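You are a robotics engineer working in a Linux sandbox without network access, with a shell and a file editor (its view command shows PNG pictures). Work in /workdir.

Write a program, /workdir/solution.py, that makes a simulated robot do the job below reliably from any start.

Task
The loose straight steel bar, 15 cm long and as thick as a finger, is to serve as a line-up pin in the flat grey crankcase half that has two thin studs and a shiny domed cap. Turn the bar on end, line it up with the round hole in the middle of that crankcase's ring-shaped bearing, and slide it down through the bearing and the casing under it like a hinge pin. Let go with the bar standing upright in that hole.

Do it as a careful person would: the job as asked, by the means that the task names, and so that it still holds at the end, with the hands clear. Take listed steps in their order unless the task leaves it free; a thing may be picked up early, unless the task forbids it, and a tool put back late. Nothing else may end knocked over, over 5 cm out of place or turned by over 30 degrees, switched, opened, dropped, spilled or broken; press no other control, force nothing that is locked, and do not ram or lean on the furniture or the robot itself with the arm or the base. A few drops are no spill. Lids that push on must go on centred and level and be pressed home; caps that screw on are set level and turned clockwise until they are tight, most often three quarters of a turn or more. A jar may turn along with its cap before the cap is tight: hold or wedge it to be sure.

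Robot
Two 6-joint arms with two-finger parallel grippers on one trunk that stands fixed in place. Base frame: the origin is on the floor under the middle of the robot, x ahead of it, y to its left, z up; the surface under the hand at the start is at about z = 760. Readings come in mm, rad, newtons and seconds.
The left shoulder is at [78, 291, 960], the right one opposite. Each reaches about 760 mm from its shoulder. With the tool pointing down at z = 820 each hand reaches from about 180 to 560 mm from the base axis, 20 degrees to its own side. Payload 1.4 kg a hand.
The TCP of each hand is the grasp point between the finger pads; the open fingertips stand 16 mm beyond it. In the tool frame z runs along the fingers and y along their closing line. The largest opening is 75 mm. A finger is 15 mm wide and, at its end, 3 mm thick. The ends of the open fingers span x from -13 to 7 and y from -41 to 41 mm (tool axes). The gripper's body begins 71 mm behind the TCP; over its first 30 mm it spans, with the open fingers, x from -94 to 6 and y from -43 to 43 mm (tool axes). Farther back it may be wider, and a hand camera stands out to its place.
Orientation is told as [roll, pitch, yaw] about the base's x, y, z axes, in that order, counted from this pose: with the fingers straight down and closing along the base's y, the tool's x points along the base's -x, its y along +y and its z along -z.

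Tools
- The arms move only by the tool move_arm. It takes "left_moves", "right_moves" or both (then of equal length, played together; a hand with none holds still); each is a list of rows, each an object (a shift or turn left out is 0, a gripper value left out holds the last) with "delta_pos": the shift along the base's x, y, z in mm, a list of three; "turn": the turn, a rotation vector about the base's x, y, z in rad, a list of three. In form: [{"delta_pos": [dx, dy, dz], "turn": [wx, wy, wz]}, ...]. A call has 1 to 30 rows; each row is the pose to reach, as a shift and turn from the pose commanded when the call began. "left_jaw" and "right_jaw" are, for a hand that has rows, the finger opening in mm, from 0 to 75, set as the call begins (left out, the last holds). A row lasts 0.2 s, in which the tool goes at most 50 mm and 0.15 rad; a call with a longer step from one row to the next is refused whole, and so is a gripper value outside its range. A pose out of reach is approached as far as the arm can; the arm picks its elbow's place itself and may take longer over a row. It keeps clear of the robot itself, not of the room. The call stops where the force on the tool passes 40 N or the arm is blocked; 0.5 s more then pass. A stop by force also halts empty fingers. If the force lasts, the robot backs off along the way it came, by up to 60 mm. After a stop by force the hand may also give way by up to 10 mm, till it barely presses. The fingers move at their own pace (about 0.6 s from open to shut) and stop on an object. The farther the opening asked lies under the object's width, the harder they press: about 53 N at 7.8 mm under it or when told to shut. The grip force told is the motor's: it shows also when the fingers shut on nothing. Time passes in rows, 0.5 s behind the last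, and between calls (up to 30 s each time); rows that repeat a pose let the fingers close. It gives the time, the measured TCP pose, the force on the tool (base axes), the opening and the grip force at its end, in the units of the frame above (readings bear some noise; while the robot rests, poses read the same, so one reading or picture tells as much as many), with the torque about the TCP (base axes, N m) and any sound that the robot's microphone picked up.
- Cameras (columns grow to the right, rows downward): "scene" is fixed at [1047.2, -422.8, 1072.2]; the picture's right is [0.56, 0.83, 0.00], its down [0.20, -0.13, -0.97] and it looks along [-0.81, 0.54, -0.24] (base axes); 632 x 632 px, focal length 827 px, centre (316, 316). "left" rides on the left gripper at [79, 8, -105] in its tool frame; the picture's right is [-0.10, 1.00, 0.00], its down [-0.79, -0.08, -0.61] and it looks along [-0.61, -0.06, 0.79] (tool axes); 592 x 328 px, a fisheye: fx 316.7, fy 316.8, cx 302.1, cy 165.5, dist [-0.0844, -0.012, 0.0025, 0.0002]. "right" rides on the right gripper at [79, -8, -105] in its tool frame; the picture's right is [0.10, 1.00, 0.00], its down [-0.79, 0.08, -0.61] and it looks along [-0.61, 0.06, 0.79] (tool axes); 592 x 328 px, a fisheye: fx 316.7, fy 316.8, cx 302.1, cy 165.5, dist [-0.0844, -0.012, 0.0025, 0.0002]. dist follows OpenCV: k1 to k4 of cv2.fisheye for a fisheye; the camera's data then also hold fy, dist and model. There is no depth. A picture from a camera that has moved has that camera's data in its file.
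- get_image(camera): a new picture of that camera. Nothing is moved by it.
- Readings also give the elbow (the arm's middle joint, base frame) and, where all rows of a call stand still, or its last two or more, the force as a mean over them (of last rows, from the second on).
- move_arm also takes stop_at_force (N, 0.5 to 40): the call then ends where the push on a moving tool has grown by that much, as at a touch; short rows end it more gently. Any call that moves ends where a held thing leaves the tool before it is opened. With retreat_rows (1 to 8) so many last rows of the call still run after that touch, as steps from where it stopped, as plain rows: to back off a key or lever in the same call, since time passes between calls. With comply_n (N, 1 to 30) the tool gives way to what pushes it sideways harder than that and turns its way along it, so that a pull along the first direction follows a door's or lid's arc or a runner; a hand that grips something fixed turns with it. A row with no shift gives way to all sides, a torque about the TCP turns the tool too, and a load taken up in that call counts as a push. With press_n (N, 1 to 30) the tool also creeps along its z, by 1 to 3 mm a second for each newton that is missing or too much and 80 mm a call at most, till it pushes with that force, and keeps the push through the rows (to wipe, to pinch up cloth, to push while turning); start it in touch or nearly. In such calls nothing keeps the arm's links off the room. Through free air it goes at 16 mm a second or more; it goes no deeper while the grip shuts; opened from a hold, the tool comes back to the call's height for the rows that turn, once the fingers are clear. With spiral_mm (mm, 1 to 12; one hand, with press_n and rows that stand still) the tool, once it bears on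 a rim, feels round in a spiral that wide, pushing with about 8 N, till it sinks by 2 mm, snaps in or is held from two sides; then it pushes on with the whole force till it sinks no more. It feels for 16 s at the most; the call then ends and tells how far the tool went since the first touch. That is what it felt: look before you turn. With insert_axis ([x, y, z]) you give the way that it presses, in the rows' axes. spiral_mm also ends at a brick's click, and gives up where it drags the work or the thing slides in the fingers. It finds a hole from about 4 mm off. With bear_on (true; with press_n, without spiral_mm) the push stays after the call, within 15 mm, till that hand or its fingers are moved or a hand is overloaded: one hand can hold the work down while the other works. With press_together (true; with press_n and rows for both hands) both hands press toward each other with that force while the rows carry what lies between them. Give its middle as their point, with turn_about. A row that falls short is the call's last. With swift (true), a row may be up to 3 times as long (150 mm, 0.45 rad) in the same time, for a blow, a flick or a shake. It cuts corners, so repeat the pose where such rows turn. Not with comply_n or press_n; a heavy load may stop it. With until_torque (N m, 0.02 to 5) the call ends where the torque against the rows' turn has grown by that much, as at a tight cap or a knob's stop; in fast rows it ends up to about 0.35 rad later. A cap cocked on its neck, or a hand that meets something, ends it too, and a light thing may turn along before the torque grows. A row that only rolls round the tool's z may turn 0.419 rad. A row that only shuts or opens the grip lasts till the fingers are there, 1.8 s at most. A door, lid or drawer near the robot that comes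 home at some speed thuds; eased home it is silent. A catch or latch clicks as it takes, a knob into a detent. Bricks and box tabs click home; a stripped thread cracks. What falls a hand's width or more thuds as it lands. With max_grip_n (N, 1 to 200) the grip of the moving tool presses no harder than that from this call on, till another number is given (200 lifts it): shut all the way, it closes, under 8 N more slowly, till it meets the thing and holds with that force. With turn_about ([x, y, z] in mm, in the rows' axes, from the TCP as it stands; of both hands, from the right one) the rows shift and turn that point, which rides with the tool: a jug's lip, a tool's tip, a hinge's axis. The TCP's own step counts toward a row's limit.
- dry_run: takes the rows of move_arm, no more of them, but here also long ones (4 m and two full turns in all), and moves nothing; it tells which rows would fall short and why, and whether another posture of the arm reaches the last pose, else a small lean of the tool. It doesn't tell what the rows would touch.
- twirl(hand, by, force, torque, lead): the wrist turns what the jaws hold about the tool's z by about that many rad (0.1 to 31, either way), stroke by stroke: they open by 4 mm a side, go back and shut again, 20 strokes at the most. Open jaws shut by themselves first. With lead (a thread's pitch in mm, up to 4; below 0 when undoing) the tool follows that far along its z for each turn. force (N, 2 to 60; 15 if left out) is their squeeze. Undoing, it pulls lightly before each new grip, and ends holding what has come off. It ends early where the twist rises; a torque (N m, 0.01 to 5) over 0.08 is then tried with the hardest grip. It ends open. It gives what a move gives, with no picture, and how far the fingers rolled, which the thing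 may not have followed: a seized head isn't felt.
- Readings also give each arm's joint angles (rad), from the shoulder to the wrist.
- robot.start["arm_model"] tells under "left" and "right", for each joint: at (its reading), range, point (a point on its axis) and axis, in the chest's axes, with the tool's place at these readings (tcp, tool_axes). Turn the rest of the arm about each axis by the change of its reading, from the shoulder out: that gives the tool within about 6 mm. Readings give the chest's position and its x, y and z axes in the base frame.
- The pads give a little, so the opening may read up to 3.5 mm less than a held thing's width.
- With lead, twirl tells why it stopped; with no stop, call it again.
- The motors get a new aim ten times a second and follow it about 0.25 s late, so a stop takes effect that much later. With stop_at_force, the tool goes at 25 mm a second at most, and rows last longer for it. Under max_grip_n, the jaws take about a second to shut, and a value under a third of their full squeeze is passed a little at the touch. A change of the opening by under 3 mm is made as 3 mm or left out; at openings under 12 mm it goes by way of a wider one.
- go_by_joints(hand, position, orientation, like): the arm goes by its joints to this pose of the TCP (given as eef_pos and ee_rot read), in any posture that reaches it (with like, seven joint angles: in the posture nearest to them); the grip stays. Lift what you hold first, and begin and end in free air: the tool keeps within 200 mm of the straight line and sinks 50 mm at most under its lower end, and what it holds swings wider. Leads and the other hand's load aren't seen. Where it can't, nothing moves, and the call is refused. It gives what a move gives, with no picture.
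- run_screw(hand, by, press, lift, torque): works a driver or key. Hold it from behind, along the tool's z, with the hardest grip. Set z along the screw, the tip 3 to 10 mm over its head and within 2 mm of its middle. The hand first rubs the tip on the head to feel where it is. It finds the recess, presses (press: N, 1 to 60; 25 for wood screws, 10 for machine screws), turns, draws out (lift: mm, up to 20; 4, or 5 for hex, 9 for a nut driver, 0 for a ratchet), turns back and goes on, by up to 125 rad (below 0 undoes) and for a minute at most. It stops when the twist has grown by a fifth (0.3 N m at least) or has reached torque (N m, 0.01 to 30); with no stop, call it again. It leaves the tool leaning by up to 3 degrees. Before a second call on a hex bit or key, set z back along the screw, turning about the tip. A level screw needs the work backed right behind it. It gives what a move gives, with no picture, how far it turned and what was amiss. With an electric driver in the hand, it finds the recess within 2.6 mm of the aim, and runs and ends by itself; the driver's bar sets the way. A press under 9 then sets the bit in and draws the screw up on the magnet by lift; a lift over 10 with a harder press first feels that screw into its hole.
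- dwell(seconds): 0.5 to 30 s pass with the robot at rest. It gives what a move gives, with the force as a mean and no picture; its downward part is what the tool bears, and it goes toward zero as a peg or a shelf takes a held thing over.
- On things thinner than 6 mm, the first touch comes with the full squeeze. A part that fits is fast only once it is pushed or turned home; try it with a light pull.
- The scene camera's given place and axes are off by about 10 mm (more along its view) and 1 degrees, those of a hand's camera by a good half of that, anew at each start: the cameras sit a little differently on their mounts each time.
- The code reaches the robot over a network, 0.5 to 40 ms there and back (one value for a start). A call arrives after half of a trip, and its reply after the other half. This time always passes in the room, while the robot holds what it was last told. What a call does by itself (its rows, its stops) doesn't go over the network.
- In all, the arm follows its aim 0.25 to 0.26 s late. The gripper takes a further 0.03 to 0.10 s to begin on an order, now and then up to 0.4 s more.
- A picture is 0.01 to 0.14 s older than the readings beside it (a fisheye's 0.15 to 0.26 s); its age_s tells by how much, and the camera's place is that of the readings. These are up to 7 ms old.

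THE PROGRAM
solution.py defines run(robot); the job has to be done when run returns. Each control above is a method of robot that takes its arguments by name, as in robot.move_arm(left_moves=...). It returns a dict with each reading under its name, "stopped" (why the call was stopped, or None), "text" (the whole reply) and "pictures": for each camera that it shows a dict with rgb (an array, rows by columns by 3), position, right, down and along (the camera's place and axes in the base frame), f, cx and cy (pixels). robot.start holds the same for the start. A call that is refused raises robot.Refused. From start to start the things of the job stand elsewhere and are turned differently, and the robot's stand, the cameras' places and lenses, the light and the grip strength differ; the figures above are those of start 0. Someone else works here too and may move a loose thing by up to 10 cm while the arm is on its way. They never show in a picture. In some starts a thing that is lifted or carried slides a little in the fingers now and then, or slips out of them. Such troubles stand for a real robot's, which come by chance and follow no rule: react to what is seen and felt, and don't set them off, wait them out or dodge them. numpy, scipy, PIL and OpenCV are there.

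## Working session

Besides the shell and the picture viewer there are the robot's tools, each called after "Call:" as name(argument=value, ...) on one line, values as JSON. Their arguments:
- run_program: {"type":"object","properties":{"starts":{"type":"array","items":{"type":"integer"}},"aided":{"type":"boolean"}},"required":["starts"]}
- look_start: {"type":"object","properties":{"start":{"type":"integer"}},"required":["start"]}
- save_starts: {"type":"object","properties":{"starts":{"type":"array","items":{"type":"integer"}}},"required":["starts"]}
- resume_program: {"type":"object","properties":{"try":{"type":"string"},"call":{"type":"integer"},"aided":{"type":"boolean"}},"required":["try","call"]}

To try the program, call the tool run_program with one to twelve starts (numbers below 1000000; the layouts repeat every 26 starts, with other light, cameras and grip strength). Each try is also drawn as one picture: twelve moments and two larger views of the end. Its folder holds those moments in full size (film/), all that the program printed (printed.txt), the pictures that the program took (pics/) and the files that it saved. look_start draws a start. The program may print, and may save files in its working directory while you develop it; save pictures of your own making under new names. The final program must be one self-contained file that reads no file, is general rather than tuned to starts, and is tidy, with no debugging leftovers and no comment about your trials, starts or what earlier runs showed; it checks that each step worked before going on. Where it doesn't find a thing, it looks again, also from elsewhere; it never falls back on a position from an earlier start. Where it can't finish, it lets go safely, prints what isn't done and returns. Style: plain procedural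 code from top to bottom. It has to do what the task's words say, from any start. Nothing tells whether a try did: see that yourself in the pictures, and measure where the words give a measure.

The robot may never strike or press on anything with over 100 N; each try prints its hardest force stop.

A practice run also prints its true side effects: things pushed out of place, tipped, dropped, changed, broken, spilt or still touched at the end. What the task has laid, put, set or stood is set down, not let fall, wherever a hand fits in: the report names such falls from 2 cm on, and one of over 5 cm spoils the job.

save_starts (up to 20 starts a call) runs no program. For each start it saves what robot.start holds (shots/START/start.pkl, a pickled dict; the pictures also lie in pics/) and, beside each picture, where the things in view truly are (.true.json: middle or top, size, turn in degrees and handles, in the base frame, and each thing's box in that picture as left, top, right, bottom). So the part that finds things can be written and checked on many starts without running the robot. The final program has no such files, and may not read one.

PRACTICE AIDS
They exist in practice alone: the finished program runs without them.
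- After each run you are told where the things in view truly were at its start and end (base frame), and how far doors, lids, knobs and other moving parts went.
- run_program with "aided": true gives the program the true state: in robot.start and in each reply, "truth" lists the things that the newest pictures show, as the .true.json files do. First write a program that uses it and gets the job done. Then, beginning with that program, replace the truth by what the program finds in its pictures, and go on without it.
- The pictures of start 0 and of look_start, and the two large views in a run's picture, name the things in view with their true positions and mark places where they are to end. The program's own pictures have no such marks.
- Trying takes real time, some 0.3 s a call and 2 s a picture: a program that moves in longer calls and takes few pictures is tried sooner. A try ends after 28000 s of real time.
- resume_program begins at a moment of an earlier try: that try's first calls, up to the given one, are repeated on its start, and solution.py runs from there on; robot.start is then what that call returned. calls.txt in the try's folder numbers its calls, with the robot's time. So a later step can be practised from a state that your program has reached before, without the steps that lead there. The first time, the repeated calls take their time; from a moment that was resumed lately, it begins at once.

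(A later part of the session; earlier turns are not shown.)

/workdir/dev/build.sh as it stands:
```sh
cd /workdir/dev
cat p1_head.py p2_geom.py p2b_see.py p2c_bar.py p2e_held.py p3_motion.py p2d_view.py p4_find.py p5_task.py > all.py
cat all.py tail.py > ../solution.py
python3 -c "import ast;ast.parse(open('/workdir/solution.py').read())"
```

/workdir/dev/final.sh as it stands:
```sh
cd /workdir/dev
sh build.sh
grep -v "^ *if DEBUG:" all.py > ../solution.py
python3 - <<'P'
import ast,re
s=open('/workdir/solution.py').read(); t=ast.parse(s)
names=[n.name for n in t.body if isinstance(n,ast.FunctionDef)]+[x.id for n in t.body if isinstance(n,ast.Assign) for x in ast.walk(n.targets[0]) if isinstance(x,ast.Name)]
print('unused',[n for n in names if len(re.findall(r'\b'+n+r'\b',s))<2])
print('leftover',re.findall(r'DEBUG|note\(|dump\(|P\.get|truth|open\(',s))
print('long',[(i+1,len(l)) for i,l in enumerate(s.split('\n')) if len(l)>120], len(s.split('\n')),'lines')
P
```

View /workdir/runs/023_start170/film.png

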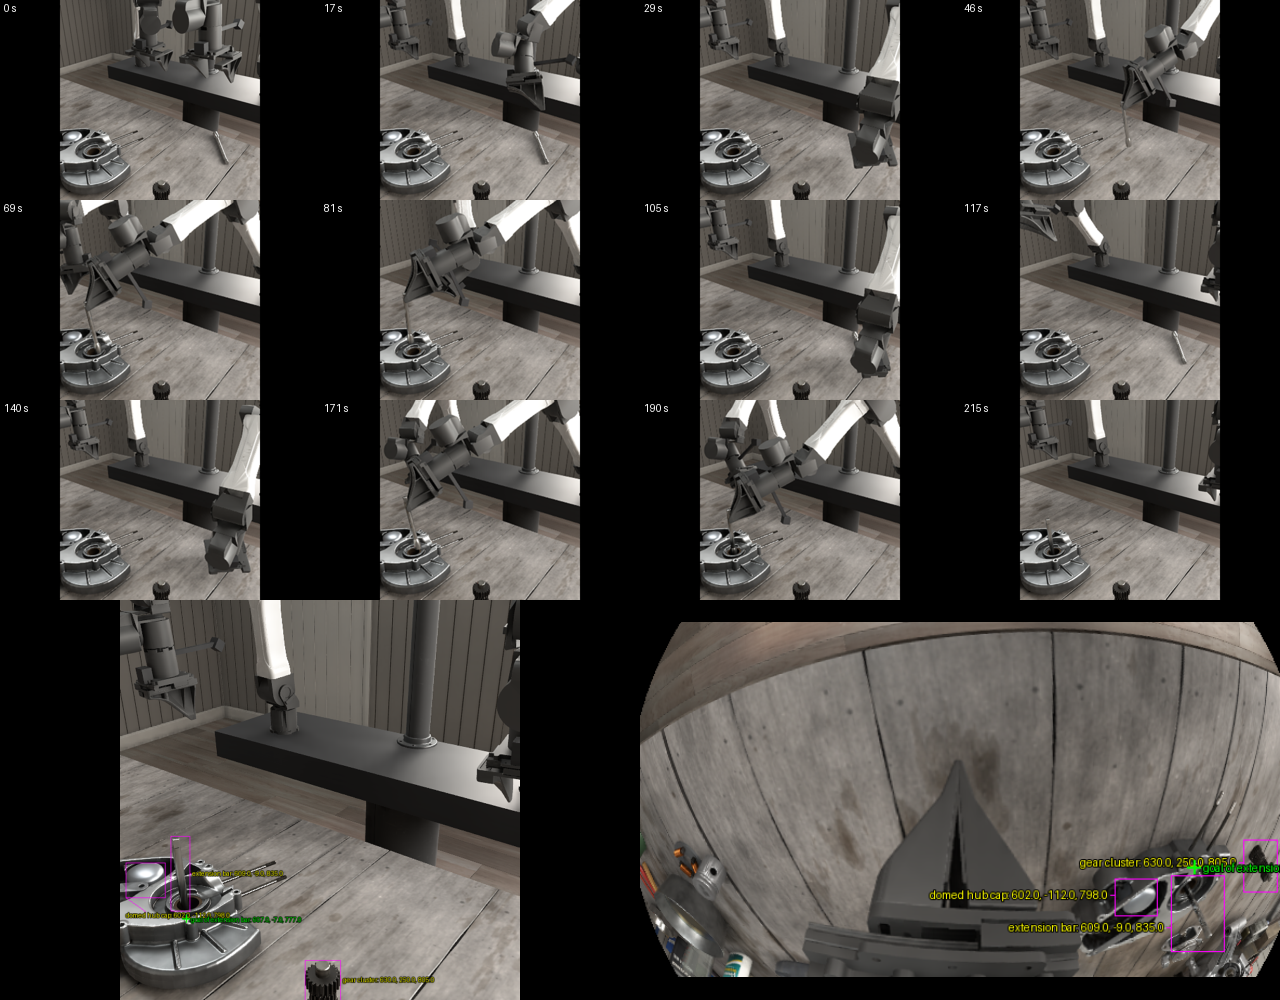

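```bash
cd /workdir/dev && sh final.sh && sed -n 1,420p ../solution.py
```

```text
unused []
leftover []
long [] 1215 lines
"""Stand the loose steel bar upright in the bearing bore of the crankcase half.

One hand takes the bar near its thin end, turns it head down and lowers it through
the bore until its flat head rests on the bench. The other hand's camera measures
the bar against the crankcase, since the arms' own readings are too coarse for that.
Lengths are in mm and angles in rad, in the base frame.
"""
from itertools import product
from types import SimpleNamespace

import cv2
import numpy as np
from scipy import ndimage, optimize
from scipy.spatial.transform import Rotation

HANDS = ("left", "right")
SIDE = {"left": 1, "right": -1}
OTHER = {"left": "right", "right": "left"}
UP = np.array([0.0, 0.0, 1.0])
TCP = np.zeros(3)
TOOL_DOWN = np.diag([-1.0, 1.0, -1.0])
BENCH = 760.0
SAFE_HEIGHT = BENCH + 140

# The arms: first axis, link lengths and the TCP as seen from the wrist centre.
ARM_BASE = {hand: np.array([60.0, 300.0 * SIDE[hand], 960.0]) for hand in HANDS}
SHOULDER, UPPER_ARM, FOREARM, FOREARM_KINK, WRIST_LINK = 20.0, 264.0, 252.3, 0.2402, 74.1
TRUNK_HEIGHT, TRUNK_RADIUS = 930.0, 176.0
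WRIST_TO_TCP = np.array([44.5, 0.0, 166.3])
# A hand as balls in tool axes: fingers, gripper body, wrist and camera, each with its radius.
HAND_BALLS = np.array([[-3, 0, 5, 15], [-20, 0, -40, 40], [-44, 0, -95, 65], [-44, 0, -166, 55], [79, 0, -105, 28]])
# The tip, knuckle and root of a finger, with y counted from its pad.
FINGER_OUTLINE = [(0, 3, 16), (-25, 18, -25), (-94, 15, -71)]

# The bar, measured from the flat face of its head.
BAR_LENGTH, BAR_BALANCE, BAR_GRIP = 150.0, 66.0, 120.0
# Its head, neck, shaft and square end: from, to and half width.
BAR_SECTIONS = [(0, 22, 10), (22, 29, 9), (29, 137, 8), (137, 150, 7)]
BAR_AXIS = BENCH + 7.5
BAR_MATCH = 1.6
GRIP_DEPTH = 11.0
SLIDES = np.arange(-45, 46)

# The crankcase from above, about the middle of its bore: the flat top face and what is sunk into it.
CASE_TOP = BENCH + 58
CASE_FACE = [(-34, 57), (-10, 56), (12.5, 53), (25, 49), (44, 40), (60, 30), (73, 15), (87.5, -10), (91, -24),
             (105, -80), (109, -100), (114.5, -142), (108, -170), (101, -179), (84, -189), (60, -196),
             (42, -195), (26, -189), (-61, -98), (-66, -81), (-64, -59), (-74, -46), (-71, -12.5), (-49, -18),
             (-30, -10), (-27, 42.5), (-45, 42)]
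CASE_POCKETS = [[(12.5, -62), (50, -59), (65, -62.5), (81, -74), (92.5, -90), (100, -110), (103, -134),
                 (100, -161), (92.5, -171), (76, -181), (59, -188), (42.5, -189), (30, -184), (-49.5, -102.5),
                 (-55, -90), (-54, -78), (-47.5, -71), (-29, -65), (-7.5, -62)],
                [(-32, -42), (-32.5, -50), (-58, -62), (-57, -34)]]
CASE_RECESS, CASE_DOME = (-1.5, -0.3, 49.3), (-10, -105, 29)
CASE_STRAP = [(25.5, -69), (106, -149.5)]
CASE_BOLTS = [(33.4, 48.7), (-47.3, 50.2), (-24.6, -53.7), (-69.4, -31.7), (-71.6, -52.2), (91.6, -17.2),
              (103.6, -85.8), (25.5, -67.7), (36.8, -194), (1, -168.7)]
CASE_MIDDLE = np.array([20.0, -65.0, 0.0])
# Its outline near the bench, and the two studs that stand out of its side.
CASE_HULL = [(-45, 75), (-35, 112), (30, 114), (80, 90), (108, 35), (124, -165), (100, -182), (35, -202),
             (-45, -155), (-80, -60), (-76, -15)]
CASE_STUDS, STUD_TOP = [[(-62, 27), (-153, 54)], [(-75, -17), (-173, 12)]], BENCH + 35
CASE_MATCH = 0.42

# The clear part of the bench, from its near edge up to the crankcase: its middle about the bore, and its half sizes.
CLEAR_MIDDLE, CLEAR_SIZES = np.array([-220.0, 120.0, BAR_AXIS - BENCH]), np.array([160.0, 360.0])
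# Where to look for the crankcase, and with which hand.
CASE_SEARCH = [("right", 650, -110), ("left", 650, 60), ("right", 560, -260), ("left", 560, 220), ("right", 500, -60)]

# Heights of the bar's head over the bench on its way into the bore, and of the hand over a grip.
CARRY, POISE, HOVER = 95.0, 68.0, 55.0
# The free space under a carried bar.
SKIM = 22.0
OPENING = 55.0
SIGHT = 560.0

OUTCOMES = {"upright": "Done: the bar stands upright in the bore.",
            "leaning": "Not done: the bar was left at the bore, but it doesn't stand upright in it.",
            "unseen": "Not confirmed: the bar was let go in the bore, but it couldn't be seen there afterwards."}


# ---------------------------------------------------------------- geometry

def unit(v):
    return v / np.linalg.norm(v, axis=-1, keepdims=True)


def dot(a, b):
    return np.sum(a * b, -1)


def level(v):
    return unit(v * [1, 1, 0])


def heading(angle):
    return np.stack([np.cos(angle), np.sin(angle), np.zeros_like(angle)], -1)


def bearing(v):
    return np.arctan2(v[..., 1], v[..., 0])


def turn(vector):
    return Rotation.from_rotvec(vector).as_matrix()


def turn_between(start, end):
    return Rotation.from_matrix(end @ start.T).as_rotvec()


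def lean(axis):
    return np.arccos(np.clip(unit(axis)[2], -1, 1))


def wrist_state(hand, p, R):
    """The arm's heading, the wrist's pitch, yaw and roll, and the wrist's place in the arm's plane."""
    centre = p - R @ WRIST_TO_TCP - ARM_BASE[hand]
    swing = bearing(centre)
    ahead, across = heading(swing), heading(swing + np.pi / 2)
    pitch = np.arctan2(dot(R[..., 2], ahead), R[..., 2, 2]) % (2 * np.pi)
    yaw = np.arcsin(np.clip(dot(R[..., 2], across), -1, 1))
    roll = np.arctan2(dot(R[..., 0], across), dot(R[..., 1], across))
    out = dot(centre, ahead) - SHOULDER - WRIST_LINK * np.sin(pitch)
    return np.stack([swing, pitch, yaw, roll], -1), out, centre[..., 2] - WRIST_LINK * np.cos(pitch)


def wrist_rotation(angles):
    swing, pitch, yaw, roll = angles
    return turn(swing * UP) @ Rotation.from_euler("YXZ", [pitch, -yaw, roll]).as_matrix()


def slack(hand, p, R):
    """How far poses are from the arm's limits, in rad or tenths of a metre; below 0 they are out of reach."""
    angles, out, up = wrist_state(hand, p, R)
    span = np.hypot(out, up)
    bend = np.arccos(np.clip((span**2 - UPPER_ARM**2 - FOREARM**2) / (2 * UPPER_ARM * FOREARM), -1, 1))
    upper = np.arctan2(out, up) - np.arctan2(FOREARM * np.sin(bend), UPPER_ARM + FOREARM * np.cos(bend))
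    flex = angles[..., 1] - upper - bend - FOREARM_KINK
    balls = riding(p, R, HAND_BALLS[:, :3])
    trunk = np.hypot(balls[..., 0], np.maximum(balls[..., 2] - TRUNK_HEIGHT, 0)) - HAND_BALLS[:, 3] - TRUNK_RADIUS
    return np.min([(508 - span) / 100, (span - 170) / 100, trunk.min(-1) / 100, 1.5 - abs(flex),
                   1.4 - abs(angles[..., 2]), 2.0 - abs(angles[..., 3])], 0)


def reachable(hand, p, R):
    """The pose with the fingers tipped outward as little as it takes to reach it."""
    tipped = turn(np.outer(np.arange(0, 0.6, 0.02), np.cross(level(p - ARM_BASE[hand]), UP))) @ R
    return p, tipped[np.argmax(slack(hand, p, tipped) >= 0)]


def riding(p, R, points):
    """Where points that are given in tool axes lie at these poses."""
    return p[..., None, :] + points @ np.swapaxes(R, -1, -2)


def lowest(p, R):
    return (riding(p, R, HAND_BALLS[:, :3])[..., 2] - HAND_BALLS[:, 3]).min(-1)


def hand_gap(first, second):
    """The free space between one hand at each of some poses and the other hand at one pose."""
    balls, others = riding(*first, HAND_BALLS[:, :3]), riding(*second, HAND_BALLS[:, :3])
    gaps = np.linalg.norm(balls[..., None, :] - others, axis=-1) - HAND_BALLS[:, 3, None] - HAND_BALLS[:, 3]
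    return gaps.min((-1, -2))


def grip_pose(point, to_head, back, slant):
    """The pose that holds the bar at a point, coming from `back` and slanted toward the bar's head."""
    z = unit(to_head * np.sin(slant) - back * np.cos(slant))
    x = unit(to_head - z * (to_head @ z))
    return point - GRIP_DEPTH * z, np.column_stack([x, np.cross(z, x), z])


# ---------------------------------------------------------------- pictures

def project(camera, points):
    """The pixels, as column and row, at which a camera sees these points."""
    seen = (points - camera.position) @ camera.axes
    off_axis = np.hypot(seen[..., 0], seen[..., 1]) + 1e-9
    if camera.dist is None:
        scale = 1 / np.maximum(seen[..., 2], 1)
    else:
        angle = np.minimum(np.arctan2(off_axis, seen[..., 2]), 1.3)
        scale = angle * np.polyval([*camera.dist[::-1], 1], angle**2) / off_axis
    return (camera.centre + camera.focal * scale[..., None] * seen[..., :2]).astype(np.float32)


def sample(image, pixels):
    pixels = pixels if pixels.ndim == 3 else pixels[None]
    return cv2.remap(image, pixels, None, cv2.INTER_LINEAR)


def blur(image, sigma, sigma_y=None):
    return cv2.GaussianBlur(image, (0, 0), sigma, sigmaY=sigma_y or sigma)


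def blur_within(image, mask, sigma):
    return blur(image * mask, sigma) / (blur(mask, sigma) + 1e-6)


def rotated(image, degrees):
    size = np.array(image.shape[1::-1])
    return cv2.warpAffine(image, cv2.getRotationMatrix2D((size - 1) / 2, degrees, 1), size)


def grid(middle, first, second, half_sizes, pitch):
    """Points of a plane as a picture: its rows run along `first` and its columns along `second`."""
    a, b = (np.arange(-round(half / pitch), round(half / pitch) + 1) * pitch for half in half_sizes)
    return middle + a[:, None, None] * first + b[None, :, None] * second


def moved(camera, spin, by=0.0, pivot=None):
    """The camera turned about a point, or about itself, and then shifted."""
    pivot = camera.position if pivot is None else pivot
    changes = {"position": pivot + turn(spin) @ (camera.position - pivot) + by, "axes": turn(spin) @ camera.axes}
    return SimpleNamespace(**{**vars(camera), **changes})


def read_camera(picture):
    axes = np.column_stack([picture["right"], picture["down"], picture["along"]])
    shade = np.log(picture["rgb"].astype(np.float32).mean(2) + 12)
    return SimpleNamespace(position=np.array(picture["position"], float), axes=Rotation.from_matrix(axes).as_matrix(),
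                           focal=np.array([picture["f"], picture.get("fy", picture["f"])]), dist=picture.get("dist"),
                           centre=np.array([picture["cx"], picture["cy"]]), shade=shade, free=np.ones_like(shade))


def free_pixels(lens, opening):
    """Where a hand's camera, given in tool axes, sees past its own gripper and within its lens."""
    free = np.zeros(lens.shade.shape, np.uint8)
    cv2.circle(free, lens.centre.astype(int), int(0.98 * lens.focal[0]), 1, -1)
    finger = np.array([[7, 0, 16], [7, 3, 16], [7, 33, -60], [7, 33, -75], [-50, 0, -62], [-13, 0, 16]])
    finger = finger + [0, opening / 2, 0]
    body = np.array([[7, -45, -60], [7, 45, -60], [7, 45, -95], [7, -45, -95]])
    for part in (finger, finger * [1, -1, 1], body):
        cv2.fillConvexPoly(free, cv2.convexHull(project(lens, part).astype(np.int32)), 0)
    free = (ndimage.distance_transform_edt(free) > 15).astype(np.float32)
    return np.pad(free[3:-3, 3:-3], 3)


# ---------------------------------------------------------------- seeing the crankcase

def draw_case(pitch, detail):
    """The crankcase's top as points about its bore, their light and dark pattern, and which of them count."""
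    fine = 4 / pitch
    points = grid(CASE_MIDDLE + (CASE_TOP - BENCH) * UP, [1, 0, 0], [0, 1, 0], (140, 140), pitch)
    pattern = np.zeros((points.shape[0] * 4, points.shape[1] * 4), np.float32)

    def pixels(places):
        return np.round((np.array(places)[..., 1::-1] - points[0, 0, 1::-1]) * fine + 1.5).astype(np.int32)

    cv2.fillPoly(pattern, [pixels(CASE_FACE)], 1)
    for bolt in CASE_BOLTS:
        cv2.circle(pattern, pixels(bolt), round(6.5 * fine), 1, -1)
    cv2.fillPoly(pattern, [pixels(pocket) for pocket in CASE_POCKETS], -1)
    cv2.circle(pattern, pixels(CASE_RECESS), round(CASE_RECESS[2] * fine), -0.6, -1)
    cv2.circle(pattern, pixels(CASE_RECESS), round(41 * fine), 0, -1)
    cv2.circle(pattern, pixels(CASE_DOME), round(CASE_DOME[2] * fine), 0, -1)
    cv2.line(pattern, *pixels(CASE_STRAP), 0.5, round(22 * fine))
    for bolt in CASE_BOLTS:
        cv2.circle(pattern, pixels(bolt), round(2.6 * fine), -1, -1)
    known = cv2.resize((pattern != 0).astype(np.float32), points.shape[:2], interpolation=cv2.INTER_AREA)
    pattern = cv2.resize(pattern, points.shape[:2], interpolation=cv2.INTER_AREA)
    return points, (blur(pattern, detail / pitch) - blur(pattern, 6 * detail / pitch)) * known, known > 0.6


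def relief(camera, detail):
    """A picture's light and dark at one scale, given in pixels."""
    fine, coarse = (blur_within(camera.shade, camera.free, sigma) for sigma in (detail, 6 * detail))
    return (fine - coarse) * camera.free


def in_base(case, points):
    return case.bore + points @ turn(case.yaw * UP).T


def case_distance(case, points):
    """The level distance of points from the crankcase's body; below 0 they lie within its outline."""
    local = (points - case.bore) @ turn(case.yaw * UP)
    return np.array([-cv2.pointPolygonTest(np.float32(CASE_HULL), (x, y), True) for x, y, _ in local.tolist()])


def stud_distance(case, points):
    """The level distance of points from the nearer stud."""
    local = ((points - case.bore) @ turn(case.yaw * UP))[..., :2]
    studs = np.linspace(*np.swapaxes(CASE_STUDS, 0, 1), 20).reshape(-1, 2)
    return np.linalg.norm(local[..., None, :] - studs, axis=-1).min(-1) - 4


def fit_camera(camera, case):
    """Move the camera until the crankcase looks as it should. Gives that camera and how well it fits."""
    pivot = in_base(case, CASE_MIDDLE) + (CASE_TOP - BENCH) * UP
    zoom = camera.focal[0] / np.linalg.norm(pivot - camera.position)
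    for pitch, detail in ((4, 2.4), (2, 1.0)):
        points, pattern, known = draw_case(pitch, detail)
        points, pattern = in_base(case, points[known]), pattern[known]
        seen = sample(camera.free, project(camera, points))[0] > 0.9
        if seen.mean() < 0.4:
            return camera, 0.0
        points, pattern = points[seen], (pattern[seen] - pattern[seen].mean()) / pattern[seen].std()
        image = relief(camera, 0.75 * detail * zoom)

        def misfit(change):
            pixels = project(moved(camera, change[:3] / 200, change[3:], pivot), points)
            shades = ndimage.map_coordinates(image, pixels.T[::-1], order=1)
            return np.r_[(shades - shades.mean()) / (shades.std() + 1e-6) - pattern, change / 8]

        fit = optimize.least_squares(misfit, np.zeros(6), loss="soft_l1", max_nfev=20,
                                     jac=lambda change: optimize.approx_fprime(change, misfit, 0.2))
        camera = moved(camera, fit.x[:3] / 200, fit.x[3:], pivot)
    return camera, 1 - np.mean(fit.fun[:-6] ** 2) / 2


def search_case(camera, middle, radius, yaws):
    """Search round a place for the crankcase, allowing for the camera's tilt being off.

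    Gives the levelled camera, how well the crankcase fits, and its bore and yaw as seen from there.
    """
    pitch = 3.5
    points, pattern, _ = draw_case(pitch, 3.0)
    centre = len(pattern) // 2
    patterns = [rotated(pattern, np.degrees(yaw)) for yaw in yaws]
    plane = grid(middle * [1, 1, 0] + CASE_TOP * UP, [1, 0, 0], [0, 1, 0], (radius + 140, radius + 140), pitch)
    zoom = camera.focal[0] / np.linalg.norm(middle - camera.position)
    image = np.tanh(relief(camera, 2.2 * zoom) / 0.3)
    guesses = []
    for tilt in product((-0.075, -0.025, 0.025, 0.075), repeat=2):
        tilted = moved(camera, np.r_[tilt, 0])
        view = sample(image, project(tilted, plane))
        scores = np.array([cv2.matchTemplate(view, each, cv2.TM_CCORR) for each in patterns])
        k, row, column = np.unravel_index(scores.argmax(), scores.shape)
        place = plane[row + centre, column + centre] * [1, 1, 0] + BENCH * UP
        case = SimpleNamespace(bore=place - turn(yaws[k] * UP) @ CASE_MIDDLE, yaw=yaws[k])
        guesses.append((scores.max(), tilted, case))
    fits = [(*fit_camera(tilted, case), case) for _, tilted, case in sorted(guesses, key=lambda guess: -guess[0])[:2]]
    return max(fits, key=lambda fit: fit[1])


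# ---------------------------------------------------------------- seeing the bar on the bench

def lying_bar(middle, angle):
    """The ends of a level bar whose head points toward `angle`, head first."""
    return middle + np.outer([0.5, -0.5], heading(angle)) * BAR_LENGTH


def box(image, length, width, ahead=0, aside=0):
    """At each pixel, the mean over a rectangle that lies so many pixels off it."""
    mean = cv2.blur(image, (round(length) | 1, round(width) | 1))
    return np.roll(mean, (-round(aside), -round(ahead)), (0, 1))


def find_streaks(camera, middle, radius, angles):
    """Shiny streaks on the bench that are about as long as the bar, best first, each as its middle and angle."""
    pitch = 1.5
    middle = middle * [1, 1, 0] + BAR_AXIS * UP
    pixels = project(camera, grid(middle, [0, 1, 0], [1, 0, 0], (radius + 110, radius + 110), pitch))
    disc = cv2.getStructuringElement(cv2.MORPH_ELLIPSE, (7, 7))
    shine = cv2.morphologyEx(blur(sample(camera.shade, pixels), 0.5), cv2.MORPH_TOPHAT, disc)
    layers = np.dstack([np.tanh(shine / 0.25), sample(camera.free, pixels)])
    centre = (len(layers) - 1) / 2
    streaks = []
    for angle in angles:
        turned = rotated(layers, np.degrees(angle))
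        shine, free = turned[..., 0], box(turned[..., 1], 11, 9)
        beside = np.maximum(box(shine, 11, 5, aside=-9), box(shine, 11, 5, aside=9))
        ridge = (cv2.dilate(box(shine, 11, 3), np.ones((3, 1))) - beside) * free
        parts = [box(ridge + 0.1 * (1 - free), 13, 1, ahead / pitch) for ahead in (-52, -17, 17, 52)]
        beyond = [box(np.maximum(ridge, 0), 7, 1, ahead / pitch) for ahead in (-100, 100)]
        score = (np.min(parts, 0) + np.mean(parts, 0)) / 2 - 0.8 * np.max(beyond, 0)
        score[box(free, BAR_LENGTH / pitch, 1) < 0.5] = 0
        for row, column in zip(*np.nonzero((score == cv2.dilate(score, np.ones((15, 15)))) & (score > 0.04))):
            offset = pitch * ((column - centre) * heading(angle) + (row - centre) * heading(angle + np.pi / 2))
            if np.linalg.norm(offset) < radius:
                streaks.append((score[row, column], middle + offset, angle))
    return [streak[1:] for streak in sorted(streaks, key=lambda streak: -streak[0])]


def fit_bar(camera, middle, angle, scales, pull=0.0):
    """Fit the bar, its head toward `angle`, to a streak: each of its sections looks the same all along.

    `pull` favours the given middle. Gives the bar's ends, head first, how much of the streak that
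    explains, and how much it looks like the bar.
    """
    def strip(middle, angle, half_sizes):
        pixels = project(camera, grid(middle, heading(angle), heading(angle + np.pi / 2), half_sizes, 0.5))
        shade, free = sample(camera.shade, pixels), sample(camera.free, pixels)
        slope = np.gradient(blur(shade, 1), 0.5, axis=1)
        return np.tanh((slope - blur(slope, 6, 0.1)) / 0.06) * free, shade * free, free

    def section(rows, scale, stations):
        last, first = (np.round(rows + scale * (BAR_LENGTH - 2 * station)).astype(int) for station in stations)
        edges, shade, count = sums[:, last] - sums[:, first]
        return edges / (count + 4), shade / (count + 1e-3), count

    angles = angle + np.radians(np.arange(-8, 8.1, 0.5))
    angle = max(angles, key=lambda each: np.sum(strip(middle, each, (50, 13))[0].sum(0) ** 2))
    sums = np.cumsum(strip(middle, angle, (175, 30)), 1)
    rows = np.arange(-120, 121) + 350
    gains = np.zeros((len(scales), len(rows), 121))
    for gain, scale in zip(gains, scales):
        gain -= 10 * (scale - 1) ** 2 + pull * np.minimum(((rows[:, None] - 350) / 60) ** 2, 1)
        for *stations, half_width in BAR_SECTIONS:
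            edges, _, count = section(rows, scale, stations)
            gain += ndimage.convolve1d((edges**2 - 0.06) * count, np.ones(4 * half_width + 1)) / 2000
    gains[..., :46] = gains[..., -46:] = -np.inf
    k, row, column = np.unravel_index(gains.argmax(), gains.shape)
    across = slice(column - 18, column + 19)
    shaft, *beyond = (section(rows[row], scales[k], stations) for stations in ((32, 134), (-28, -6), (156, 178)))
    contrast = np.std(shaft[0][across]) - max(np.std(each[0][across]) for each in beyond)
    highlight = np.max((shaft[1] - ndimage.grey_opening(shaft[1], 25))[column - 14:column + 15])
    darkness = max(shaft[1][:10].mean(), shaft[1][-10:].mean()) - shaft[1][across].mean()
    middle = middle + (row - 120) / 2 * heading(angle) + (column - 60) / 2 * heading(angle + np.pi / 2)
    likeness = 2 * contrast + min(highlight / 0.3, 1) - 2 * max(darkness - 0.5, 0) - 2 * max(0.6 - gains.max(), 0)
    return SimpleNamespace(ends=lying_bar(middle, angle), gain=gains.max(), likeness=likeness)


def in_view(camera, points):
    """Which points of the bench a camera sees, and from near enough."""
    near = np.linalg.norm(points - camera.position, axis=-1) < SIGHT
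    return sample(camera.free, project(camera, points)).reshape(near.shape) * near
```

```bash
cd /workdir && sed -n 420,850p solution.py; cp solution.py dev/final_v1.py; md5sum solution.py
```

```text
    return sample(camera.free, project(camera, points)).reshape(near.shape) * near


def find_bars(camera, case, middle, radius):
    """What looks like the bar round a place on the clear part of the bench, best first.

    A head that stands out from the thin end adds to the likeness. What is out of view or
    lies in line with the crankcase or its studs takes from it.
    """
    bars = []
    for place, angle in find_streaks(camera, middle, radius, np.radians(np.arange(0, 180, 5))):
        known = any(np.linalg.norm(np.linspace(*bar.ends, 9) - place, axis=1).min() < 30 for bar in bars)
        within = np.all(abs(place - case.bore - CLEAR_MIDDLE)[:2] < CLEAR_SIZES + 80)
        if len(bars) < 8 and within and not known and np.linalg.norm(place - camera.position) < SIGHT:
            fits = [fit_bar(camera, place, angle + flip, np.arange(0.91, 1.1, 0.03)) for flip in (0, np.pi)]
            other, bar = sorted(fits, key=lambda fit: fit.gain)
            line = np.linspace(*bar.ends, 15)
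            raised = line + (camera.position - line) * (STUD_TOP - BAR_AXIS) / (camera.position[2] - BAR_AXIS)
            clear = np.mean(in_view(camera, line) * (case_distance(case, raised) > -15))
            on_stud = np.mean(stud_distance(case, raised) < 18)
            bar.margin = bar.gain - other.gain
            bar.likeness = (bar.likeness + min(bar.margin / 0.2, 1)) * clear - 0.8 * on_stud
            bars.append(bar)
    return sorted(bars, key=lambda bar: -bar.likeness)


# ---------------------------------------------------------------- seeing the bar over the bore

def bar_radius(station):
    return np.interp(station, [0, 22, 29, 136, 138, BAR_LENGTH], [9, 9, 6, 6, 5.3, 5.3])


def changes(camera, reference, plane):
    """Whether each point of a plane looks other (0.5) or the same (-0.5) as in an earlier picture from there."""
    pixels = project(camera, plane)
    now, free, rays = sample(camera.shade, pixels), sample(camera.free, pixels), plane - camera.position
    odds = []
    for height in (BENCH, CASE_TOP):
        behind = camera.position + rays * (height - camera.position[2]) / np.minimum(rays[..., 2:], -1)
        pixels = project(reference, behind)
        before, free = sample(reference.shade, pixels), free * sample(reference.free, pixels)
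        change = blur(now - before, 0.7)
        change -= blur((cv2.medianBlur(np.clip(128 + 100 * change, 0, 255).astype(np.uint8), 45) - 128.0) / 100, 3)
        edges = ndimage.maximum_filter(np.hypot(*np.gradient(blur(before, 0.8))), 3)
        shadow = (change < 0) * np.clip(np.median(now) + 0.2 - now, 0, 1)
        odds.append(abs(change) / (0.04 + 0.7 * edges + 0.4 * shadow))
    return (np.tanh(np.min(odds, 0) ** 2 / 2) - 0.5) * free


def upright_edges(camera, plane):
    """How strongly, from 0 to 1, each point of a plane lies on an edge that runs down its picture."""
    pixels = project(camera, plane)
    along, across = np.abs(np.gradient(blur(sample(camera.shade, pixels), 0.6, 2)))
    return np.tanh(np.maximum(across - along, 0) / 0.03) * sample(camera.free, pixels)


def match_turned(image, pattern, angles):
    """The scores of a pattern, turned by each angle in degrees, at each place in a picture."""
    image, pattern = np.float32(image), np.float32(pattern)
    return np.array([cv2.matchTemplate(image, rotated(pattern, angle), cv2.TM_CCORR) for angle in angles])


def spot_bar(camera, reference, ends, heights, reach):
    """Find the raised bar near where it is expected, by its outline and by what has changed between two heights.

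    Gives the normal of the plane through camera and bar, and a score for each of the SLIDES along the bar.
    """
    axis, middle = unit(ends[1] - ends[0]), ends.mean(0)
    side = unit(np.cross(axis, middle - camera.position))
    plane = grid(middle, axis, side, (95 + SLIDES[-1], 50 + reach), 1.0)
    stretch = max(abs(np.tan(np.arcsin(unit(middle - camera.position) @ axis))), 0.2)
    station, across = np.meshgrid(BAR_LENGTH / 2 + np.arange(-95, 96), np.arange(-50, 51), indexing="ij")
    outside = np.min([np.hypot(across, (station - k) / stretch) - bar_radius(k) for k in range(151)], 0)
    body = np.clip(0.5 - outside, 0, 1) - 0.4 * np.clip(np.minimum(outside, 9 - outside), 0, 1)
    outline = np.exp(-outside**2 / 2) - 0.6 * np.clip(np.minimum(outside - 1.5, 6 - outside), 0, 1)
    angles = np.arange(-reach / 2, reach / 2 + 0.1, 0.5)
    above, below = plane[..., 2] > heights[0], plane[..., 2] < heights[1]
    by_change = match_turned(changes(camera, reference, plane) * above * below, body / 1200, angles)
    scores = by_change + match_turned(upright_edges(camera, plane) * above, outline / 2000, angles)
    k, row, column = np.unravel_index(scores.argmax(), scores.shape)
    middle = middle + SLIDES[row] * axis + (column - reach) * side
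    normal = np.cross(axis + side * np.tan(np.radians(angles[k])), middle - camera.position)
    return unit(normal), by_change.max((0, 2))


def triangulate_bar(sights, ends, heights):
    """The raised bar's ends from two pairs of a picture and its reference, or None if they don't both show it."""
    for reach in (50, 20, 8):
        normals, scores = zip(*[spot_bar(camera, reference, ends, heights, reach) for camera, reference in sights])
        axis = unit(np.cross(*normals))
        axis *= np.sign(axis[2])
        best = np.argmax(np.sum(scores, 0))
        if lean(axis) > 0.65:
            return None
        middle = ends.mean(0) + SLIDES[best] * unit(ends[1] - ends[0])
        rows = np.array([*normals, axis])
        middle = np.linalg.solve(rows, dot(rows, np.array([camera.position for camera, _ in sights] + [middle])))
        ends = middle + np.outer([-0.5, 0.5], axis) * BAR_LENGTH
    return ends if min(score[best] for score in scores) > 0.12 else None

# ---------------------------------------------------------------- moving

def read_pose(reply, hand):
    R = Rotation.from_euler("xyz", reply[hand + "_ee_rot"]).as_matrix() @ TOOL_DOWN
    return np.array(reply[hand + "_eef_pos"], float), R


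def pose(rig, hand):
    return read_pose(rig.now, hand)


def holds_bar(rig, hand):
    return 7 < rig.now[hand + "_width"] < 21 and rig.now[hand + "_gripper_force"] > 15


def follow(rig, hand, path, jaw=None, **options):
    """Play a list of poses; tell whether all of them were played."""
    for first in range(0, len(path), 30):
        p0, R0 = rig.aim[hand]
        part = path[first:first + 30]
        order = {hand + "_moves": [{"delta_pos": (p - p0).tolist(), "turn": turn_between(R0, R).tolist()}
                                   for p, R in part]}
        if jaw is not None:
            order[hand + "_jaw"] = jaw
        try:
            rig.now = rig.robot.move_arm(**order, **options)
        except rig.robot.Refused as refusal:
            print(f"A move of the {hand} hand was refused: {refusal}")
            return False
        p, R = pose(rig, hand)
        astray = np.linalg.norm(p - part[-1][0]) > 35 or np.linalg.norm(turn_between(R, part[-1][1])) > 0.12
        if rig.now["stopped"] or "out of reach" in rig.now["text"] or astray:
            rig.aim[hand] = (p, R)
            return False
        rig.aim[hand] = part[-1]
    return True


def between(start, end, step, angle):
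    """Poses along the straight way from one pose to another, in steps no longer than given."""
    way, spin = end[0] - start[0], turn_between(start[1], end[1])
    rows = int(max(1, np.ceil(np.linalg.norm(way) / step), np.ceil(np.linalg.norm(spin) / angle)))
    return [(start[0] + way * t, turn(spin * t) @ start[1]) for t in np.arange(1, rows + 1) / rows]


def straight(rig, hand, p, R, step=20.0, rest=1, jaw=None):
    """A short move of the commanded pose along a straight line."""
    path = between(rig.aim[hand], (p, R), step, 0.08)
    return follow(rig, hand, path + path[-1:] * rest, jaw)


def shift(rig, hand, by, **options):
    p, R = rig.aim[hand]
    return straight(rig, hand, p + by, R, **options)


def set_jaw(rig, hand, opening, **options):
    return follow(rig, hand, [rig.aim[hand]] * 5, opening, **options)


def sweep(hand, start, end, pace):
    """Poses along a long move, with the part of the way done. It eases in and out, and suits the wrist's joints."""
    a0, a1 = wrist_state(hand, *start)[0], wrist_state(hand, *end)[0]
    rows = int(max(np.linalg.norm(end[0] - start[0]) / 28, np.linalg.norm(a1 - a0) / 0.085) / pace) + 1
    parts = np.arange(1, rows + 1) / rows
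    parts -= 0.05 * np.sin(2 * np.pi * parts)
    return [(t, start[0] + (end[0] - start[0]) * t, wrist_rotation(a0 + (a1 - a0) * t)) for t in parts]


def pass_through(rig, hand, poses, jaw=None):
    path = [rig.aim[hand]]
    for place, axes in poses:
        path += between(path[-1], reachable(hand, place, axes), 45, 0.14)
    return follow(rig, hand, path[1:] + path[-1:] * 2, jaw)


def travel(rig, hand, p, R, pace=1.0, jaw=None):
    """A long move in which the hand doesn't dip on the way."""
    floors = np.minimum([lowest(*rig.aim[hand]), lowest(p, R)], SAFE_HEIGHT)
    poses = [(place + max(np.interp(t, [0, 1], floors) - lowest(place, axes), 0) * UP, axes)
             for t, place, axes in sweep(hand, rig.aim[hand], (p, R), pace)]
    return pass_through(rig, hand, poses, jaw)


def rise(rig, hand, height):
    """Lift the hand straight up to at least that height."""
    p, R = rig.aim[hand]
    return p[2] > height - 5 or travel(rig, hand, np.array([p[0], p[1], height]), R)


def park(rig, hand):
    """Take an empty hand back to its own side, out of the other one's way."""
    place = ARM_BASE[hand] + [230, 50 * SIDE[hand], -10]
    if np.linalg.norm(rig.aim[hand][0] - place) > 20:
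        rise(rig, hand, SAFE_HEIGHT)
        travel(rig, hand, place, turn(0.2 * SIDE[hand] * UP) @ TOOL_DOWN)


def steer(rig, hand, point, goal, R=None, tolerance=2.0, tries=4):
    """Bring a point that rides with the tool to its goal by the readings, against sag and friction."""
    for attempt in range(tries):
        p_read, R_read = pose(rig, hand)
        spin = turn_between(R_read, R) if R is not None and attempt < tries - 2 else np.zeros(3)
        miss = goal - p_read - R_read @ point
        if np.linalg.norm(miss) < tolerance and np.linalg.norm(spin) < 0.015:
            break
        p_aim, R_aim = rig.aim[hand]
        R_new = turn(spin) @ R_aim
        if not straight(rig, hand, p_aim + miss + (R_aim - R_new) @ point, R_new):
            return False
    return True


def lower(rig, hand, point, goal, margin):
    """Lower the tool until it is held up, keeping a point that rides with it over the goal.

    Within the margin of the goal the steps are short and the first touch ends them. Gives the height
    over the goal at which the point came to rest, or None if nothing was met within twice the margin.
    """
    stalls = 0
    for _ in range(40):
        p, R = pose(rig, hand)
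        miss = goal - p - R @ point
        step = 4 if stalls else np.clip(-miss[2] - margin, 4, 14)
        sideways = 0 if stalls else np.clip(miss * [0.6, 0.6, 0], -3, 3)
        if miss[2] > 2 * margin or not shift(rig, hand, sideways - step * UP, step=8, rest=0):
            return None
        p, R = pose(rig, hand)
        height = (p + R @ point - goal)[2]
        may_touch = height < margin or rig.now[hand + "_ft_force"][2] > 1.5
        stalls = stalls + 1 if may_touch and -miss[2] - height < 0.3 * step else 0
        if stalls >= (1 if height < margin else 3):
            return height
    return None


# ---------------------------------------------------------------- choosing where to look from

def view_poses(rig, hand, target, azimuths, elevations, distances, points):
    """All reachable poses that put the camera at such places round a target, with the fingers shut.

    Each comes with its azimuth and with the margin in pixels by which all the points are in view.
    """
    lens = rig.lens[hand]
    azimuth, elevation, distance = np.array(list(product(azimuths, np.radians(elevations), distances))).T
    sight = -heading(azimuth) * np.cos(elevation)[:, None] - np.outer(np.sin(elevation), UP)
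    right = heading(azimuth + np.pi / 2)
    aims = np.radians(list(product(range(0, 360, 12), range(-21, 15, 7), range(-32, 33, 8))))
    facing = np.stack([right, np.cross(sight, right), sight], -1)
    R = facing[:, None] @ (Rotation.from_euler("ZXY", aims).as_matrix() @ lens.axes.T)
    p = (target - sight * distance[:, None])[:, None] - R @ lens.position
    good = (slack(hand, p, R) > 0.04) & (lowest(p, R) > SAFE_HEIGHT - 20)
    p, R, azimuth = p[good], R[good], azimuth[np.nonzero(good)[0]]
    room = ndimage.distance_transform_edt(np.pad(free_pixels(lens, 0), 1))[1:-1, 1:-1]
    pixels = project(lens, (points - p[:, None]) @ R)
    return p, R, azimuth, ndimage.map_coordinates(room, pixels.T[::-1], order=0).min(0)


def plan_look(rig, hand, points, elevations, distance):
    """A pose, not far from the present one, from which the hand's camera sees these points; or None."""
    target = points.mean(0)
    azimuths = bearing(ARM_BASE[hand] - target) + np.radians([-40, -20, 0, 20, 40])
    p, R, _, margin = view_poses(rig, hand, target, azimuths, elevations, [distance], points)
    if not margin.any():
        return None
    effort = np.linalg.norm(wrist_state(hand, p, R)[0] - wrist_state(hand, *rig.aim[hand])[0], axis=-1)
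    best = np.argmax(np.minimum(margin, 55) - 10 * effort - 100 * (margin == 0))
    return p[best], R[best]


def plan_watch(rig, hand, case, busy):
    """Two poses that show the bore from different sides and keep clear of the other hand's poses; or None."""
    top = [[50, 0, 58], [0, 50, 58], [-60, 0, 58], [-50, -70, 58], [70, -70, 58], [30, -130, 58]]
    points = in_base(case, np.vstack([np.outer([40, 100, 160], UP), top]))
    azimuths = bearing(ARM_BASE[hand] - case.bore) - SIDE[hand] * np.radians(np.arange(-5, 81, 5))
    p, R, azimuth, margin = view_poses(rig, hand, case.bore + 75 * UP, azimuths, (33, 41), (280, 330), points)
    gap = np.min([hand_gap((p, R), each) for each in busy], 0)
    merit = np.minimum(margin, 42) + 0.5 * np.minimum(gap - 70, 0)
    fit = np.nonzero((margin > 12) & (gap > 35))[0]
    fit = [k for side in azimuths for k in sorted(fit[azimuth[fit] == side], key=lambda k: -merit[k])[:40]]
    if not fit:
        return None
    angles, apart = wrist_state(hand, p[fit], R[fit])[0], np.degrees(abs(azimuth[fit, None] - azimuth[fit]))
    effort = np.linalg.norm(angles[:, None] - angles, axis=-1)
    pairs = np.minimum(merit[fit, None], merit[fit]) + 0.8 * np.minimum(apart, 55) - 2 * effort**2 - 1000 * (apart < 34)
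    first, second = np.unravel_index(pairs.argmax(), pairs.shape)
    return [(p[fit[k]], R[fit[k]]) for k in (first, second)] if pairs.max() > -500 else None


# ---------------------------------------------------------------- looking for things

def look(rig, hand):
    camera = read_camera(rig.robot.get_image(camera=hand)["pictures"][hand])
    camera.free = free_pixels(rig.lens[hand], rig.now[hand + "_width"])
    return camera


def look_at(rig, hand, points, elevations, distance):
    """Take a picture of these points from a pose that suits, or give None if there is no such pose."""
    view = plan_look(rig, hand, points, elevations, distance)
    if view is None:
        return None
    park(rig, OTHER[hand])
    rise(rig, hand, SAFE_HEIGHT)
    travel(rig, hand, *view, jaw=0)
    return look(rig, hand)


def ring(middle, radius):
    return middle + radius * heading(np.radians(np.arange(0, 360, 45)))


def as_seen_by(camera, fitted, case):
    """The crankcase's place if a fitted camera truly stands and heads as `camera` does."""
    spin = turn_between(fitted.axes, camera.axes)[2]
    bore = camera.position + turn(spin * UP) @ (case.bore - fitted.position)
    return SimpleNamespace(bore=bore * [1, 1, 0] + BENCH * UP, yaw=case.yaw + spin)


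def find_case(rig):
    """Look over the bench, part by part, until the crankcase is found."""
    for hand, x, y in CASE_SEARCH:
        middle = np.array([x, y, CASE_TOP])
        camera = look_at(rig, hand, ring(middle, 120), (48, 55), 430)
        if camera is not None:
            fitted, quality, case = search_case(camera, middle, 260, np.radians(np.arange(0, 360, 6)))
            if quality > CASE_MATCH:
                return as_seen_by(camera, fitted, case)
    return None


def confirm_bar(rig, case, guess):
    """Look closely at what may be the bar. Gives its ends, head first, once that and its head's side are sure."""
    ends, vote = guess.ends, guess.margin / 2
    near, far = HANDS if ends[:, 1].mean() > -20 else HANDS[::-1]
    for hand, elevations, distance in ((near, (65, 75, 85), 270), (near, (55,), 300), (far, (55, 65, 75), 280)):
        axis = unit(ends[0] - ends[1])
        camera = look_at(rig, hand, ends.mean(0) + np.outer(np.linspace(-105, 105, 5), axis), elevations, distance)
        if camera is None:
            continue
        bars = find_bars(camera, case, ends.mean(0), 110)
        if not bars or bars[0].likeness < 0.9:
            if guess.likeness < BAR_MATCH:
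                return None
            continue
        vote = vote * (unit(bars[0].ends[0] - bars[0].ends[1]) @ axis) + bars[0].margin
        ends = bars[0].ends
        if bars[0].likeness > BAR_MATCH and vote > 0.12:
            return ends
    return None


def find_bar(rig, case, hint):
    """Look over the bench before the crankcase, outward from a place, until the bar is found; or give None."""
    places = grid(case.bore + CLEAR_MIDDLE, [1, 0, 0], [0, 1, 0], CLEAR_SIZES, 40).reshape(-1, 3)
    places = places[case_distance(case, places) > 30]
    for elevations, distance, border in (((62, 72), 400, -20), ((50, 80), 350, 80)):
        unseen, doubtful = places[np.argsort(np.linalg.norm(places - hint, axis=1))], []
        target = hint
        while len(unseen):
            hand = "left" if target[1] > border else "right"
            camera = look_at(rig, hand, ring(target, 110), elevations, distance)
            covered = np.linalg.norm(unseen - target, axis=1) < 60
            if camera is not None:
                covered |= in_view(camera, ring(unseen[:, None], 70)).mean(1) > 0.8
                guesses = find_bars(camera, case, camera.position, 400)[:2]
                ends = confirm_bar(rig, case, guesses.pop(0)) if guesses and guesses[0].likeness > 1.3 else None
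                if ends is not None:
                    return ends
                doubtful += guesses
            unseen = unseen[~covered]
            if len(unseen):
                target = unseen[np.linalg.norm(unseen - unseen[0], axis=1) < 90].mean(0)
        for guess in sorted(doubtful, key=lambda guess: -guess.likeness)[:4]:
            ends = confirm_bar(rig, case, guess)
            if ends is not None:
                return ends
    return None


def track_bar(rig, hand, bar):
    """The bar's ends as the hand sees them from just above, and whether enough of it shows to be sure of them.

    The ends are None if the bar isn't about where it lay.
    """
    camera = look(rig, hand)
    angle = bearing(bar[0] - bar[1])
    streaks = find_streaks(camera, bar.mean(0), 60, angle + np.radians(np.arange(-16, 17, 4)))
    fits = [fit_bar(camera, place + heading(way) * dot(bar.mean(0) - place, heading(way)), way, [1.0], pull=0.3)
            for place, way in streaks[:4]]
    fit = max(fits, key=lambda fit: fit.likeness + fit.gain / 2, default=None)
    if fit is None or fit.likeness < 1.0:
        return None, False
    beyond = fit.ends + 0.05 * (fit.ends - fit.ends[::-1])
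    return fit.ends, in_view(camera, beyond).max() > 0.9 and in_view(camera, np.linspace(*fit.ends, 15)).mean() > 0.4


def start_watch(rig, hand, case, views):
    """Take the reference pictures, each on arriving from the other view; None if the crankcase isn't there."""
    rise(rig, hand, SAFE_HEIGHT)
    travel(rig, hand, *views[0], jaw=0)
    stands, yaws = [], case.yaw + np.radians(np.arange(-12, 13, 4))
    for view in views[::-1]:
        travel(rig, hand, *view)
        camera = look(rig, hand)
        fitted, quality, found = search_case(camera, in_base(case, CASE_MIDDLE), 80, yaws)
        fitted = moved(fitted, (case.yaw - found.yaw) * UP, case.bore - found.bore, found.bore)
        if quality < CASE_MATCH or np.linalg.norm(fitted.position - camera.position) > 60:
            return None
        error = turn_between(camera.axes, fitted.axes), fitted.position - camera.position
        stands.append(SimpleNamespace(view=view, error=error, reference=fitted))
    return SimpleNamespace(hand=hand, stands=stands)


def measure_bar(rig, watch, case, ends, heights):
    """The raised bar's ends, measured against the crankcase from both views, or None."""
    watch.stands.reverse()
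    sights, matched = [], True
    for stand in watch.stands:
        if sights:
            travel(rig, watch.hand, *stand.view)
        camera, quality = fit_camera(moved(look(rig, watch.hand), *stand.error), case)
        sights.append((camera, stand.reference))
        matched &= quality > 0.8 * CASE_MATCH
    return triangulate_bar(sights, ends, heights) if matched else None


# ---------------------------------------------------------------- planning the grips

def pick_pose(bar, grip):
    """The pose that takes the lying bar `station` mm from its head, tipped about the bar by `tip`."""
47064d06c67a7cc1ad998075794cd01e  solution.py
```

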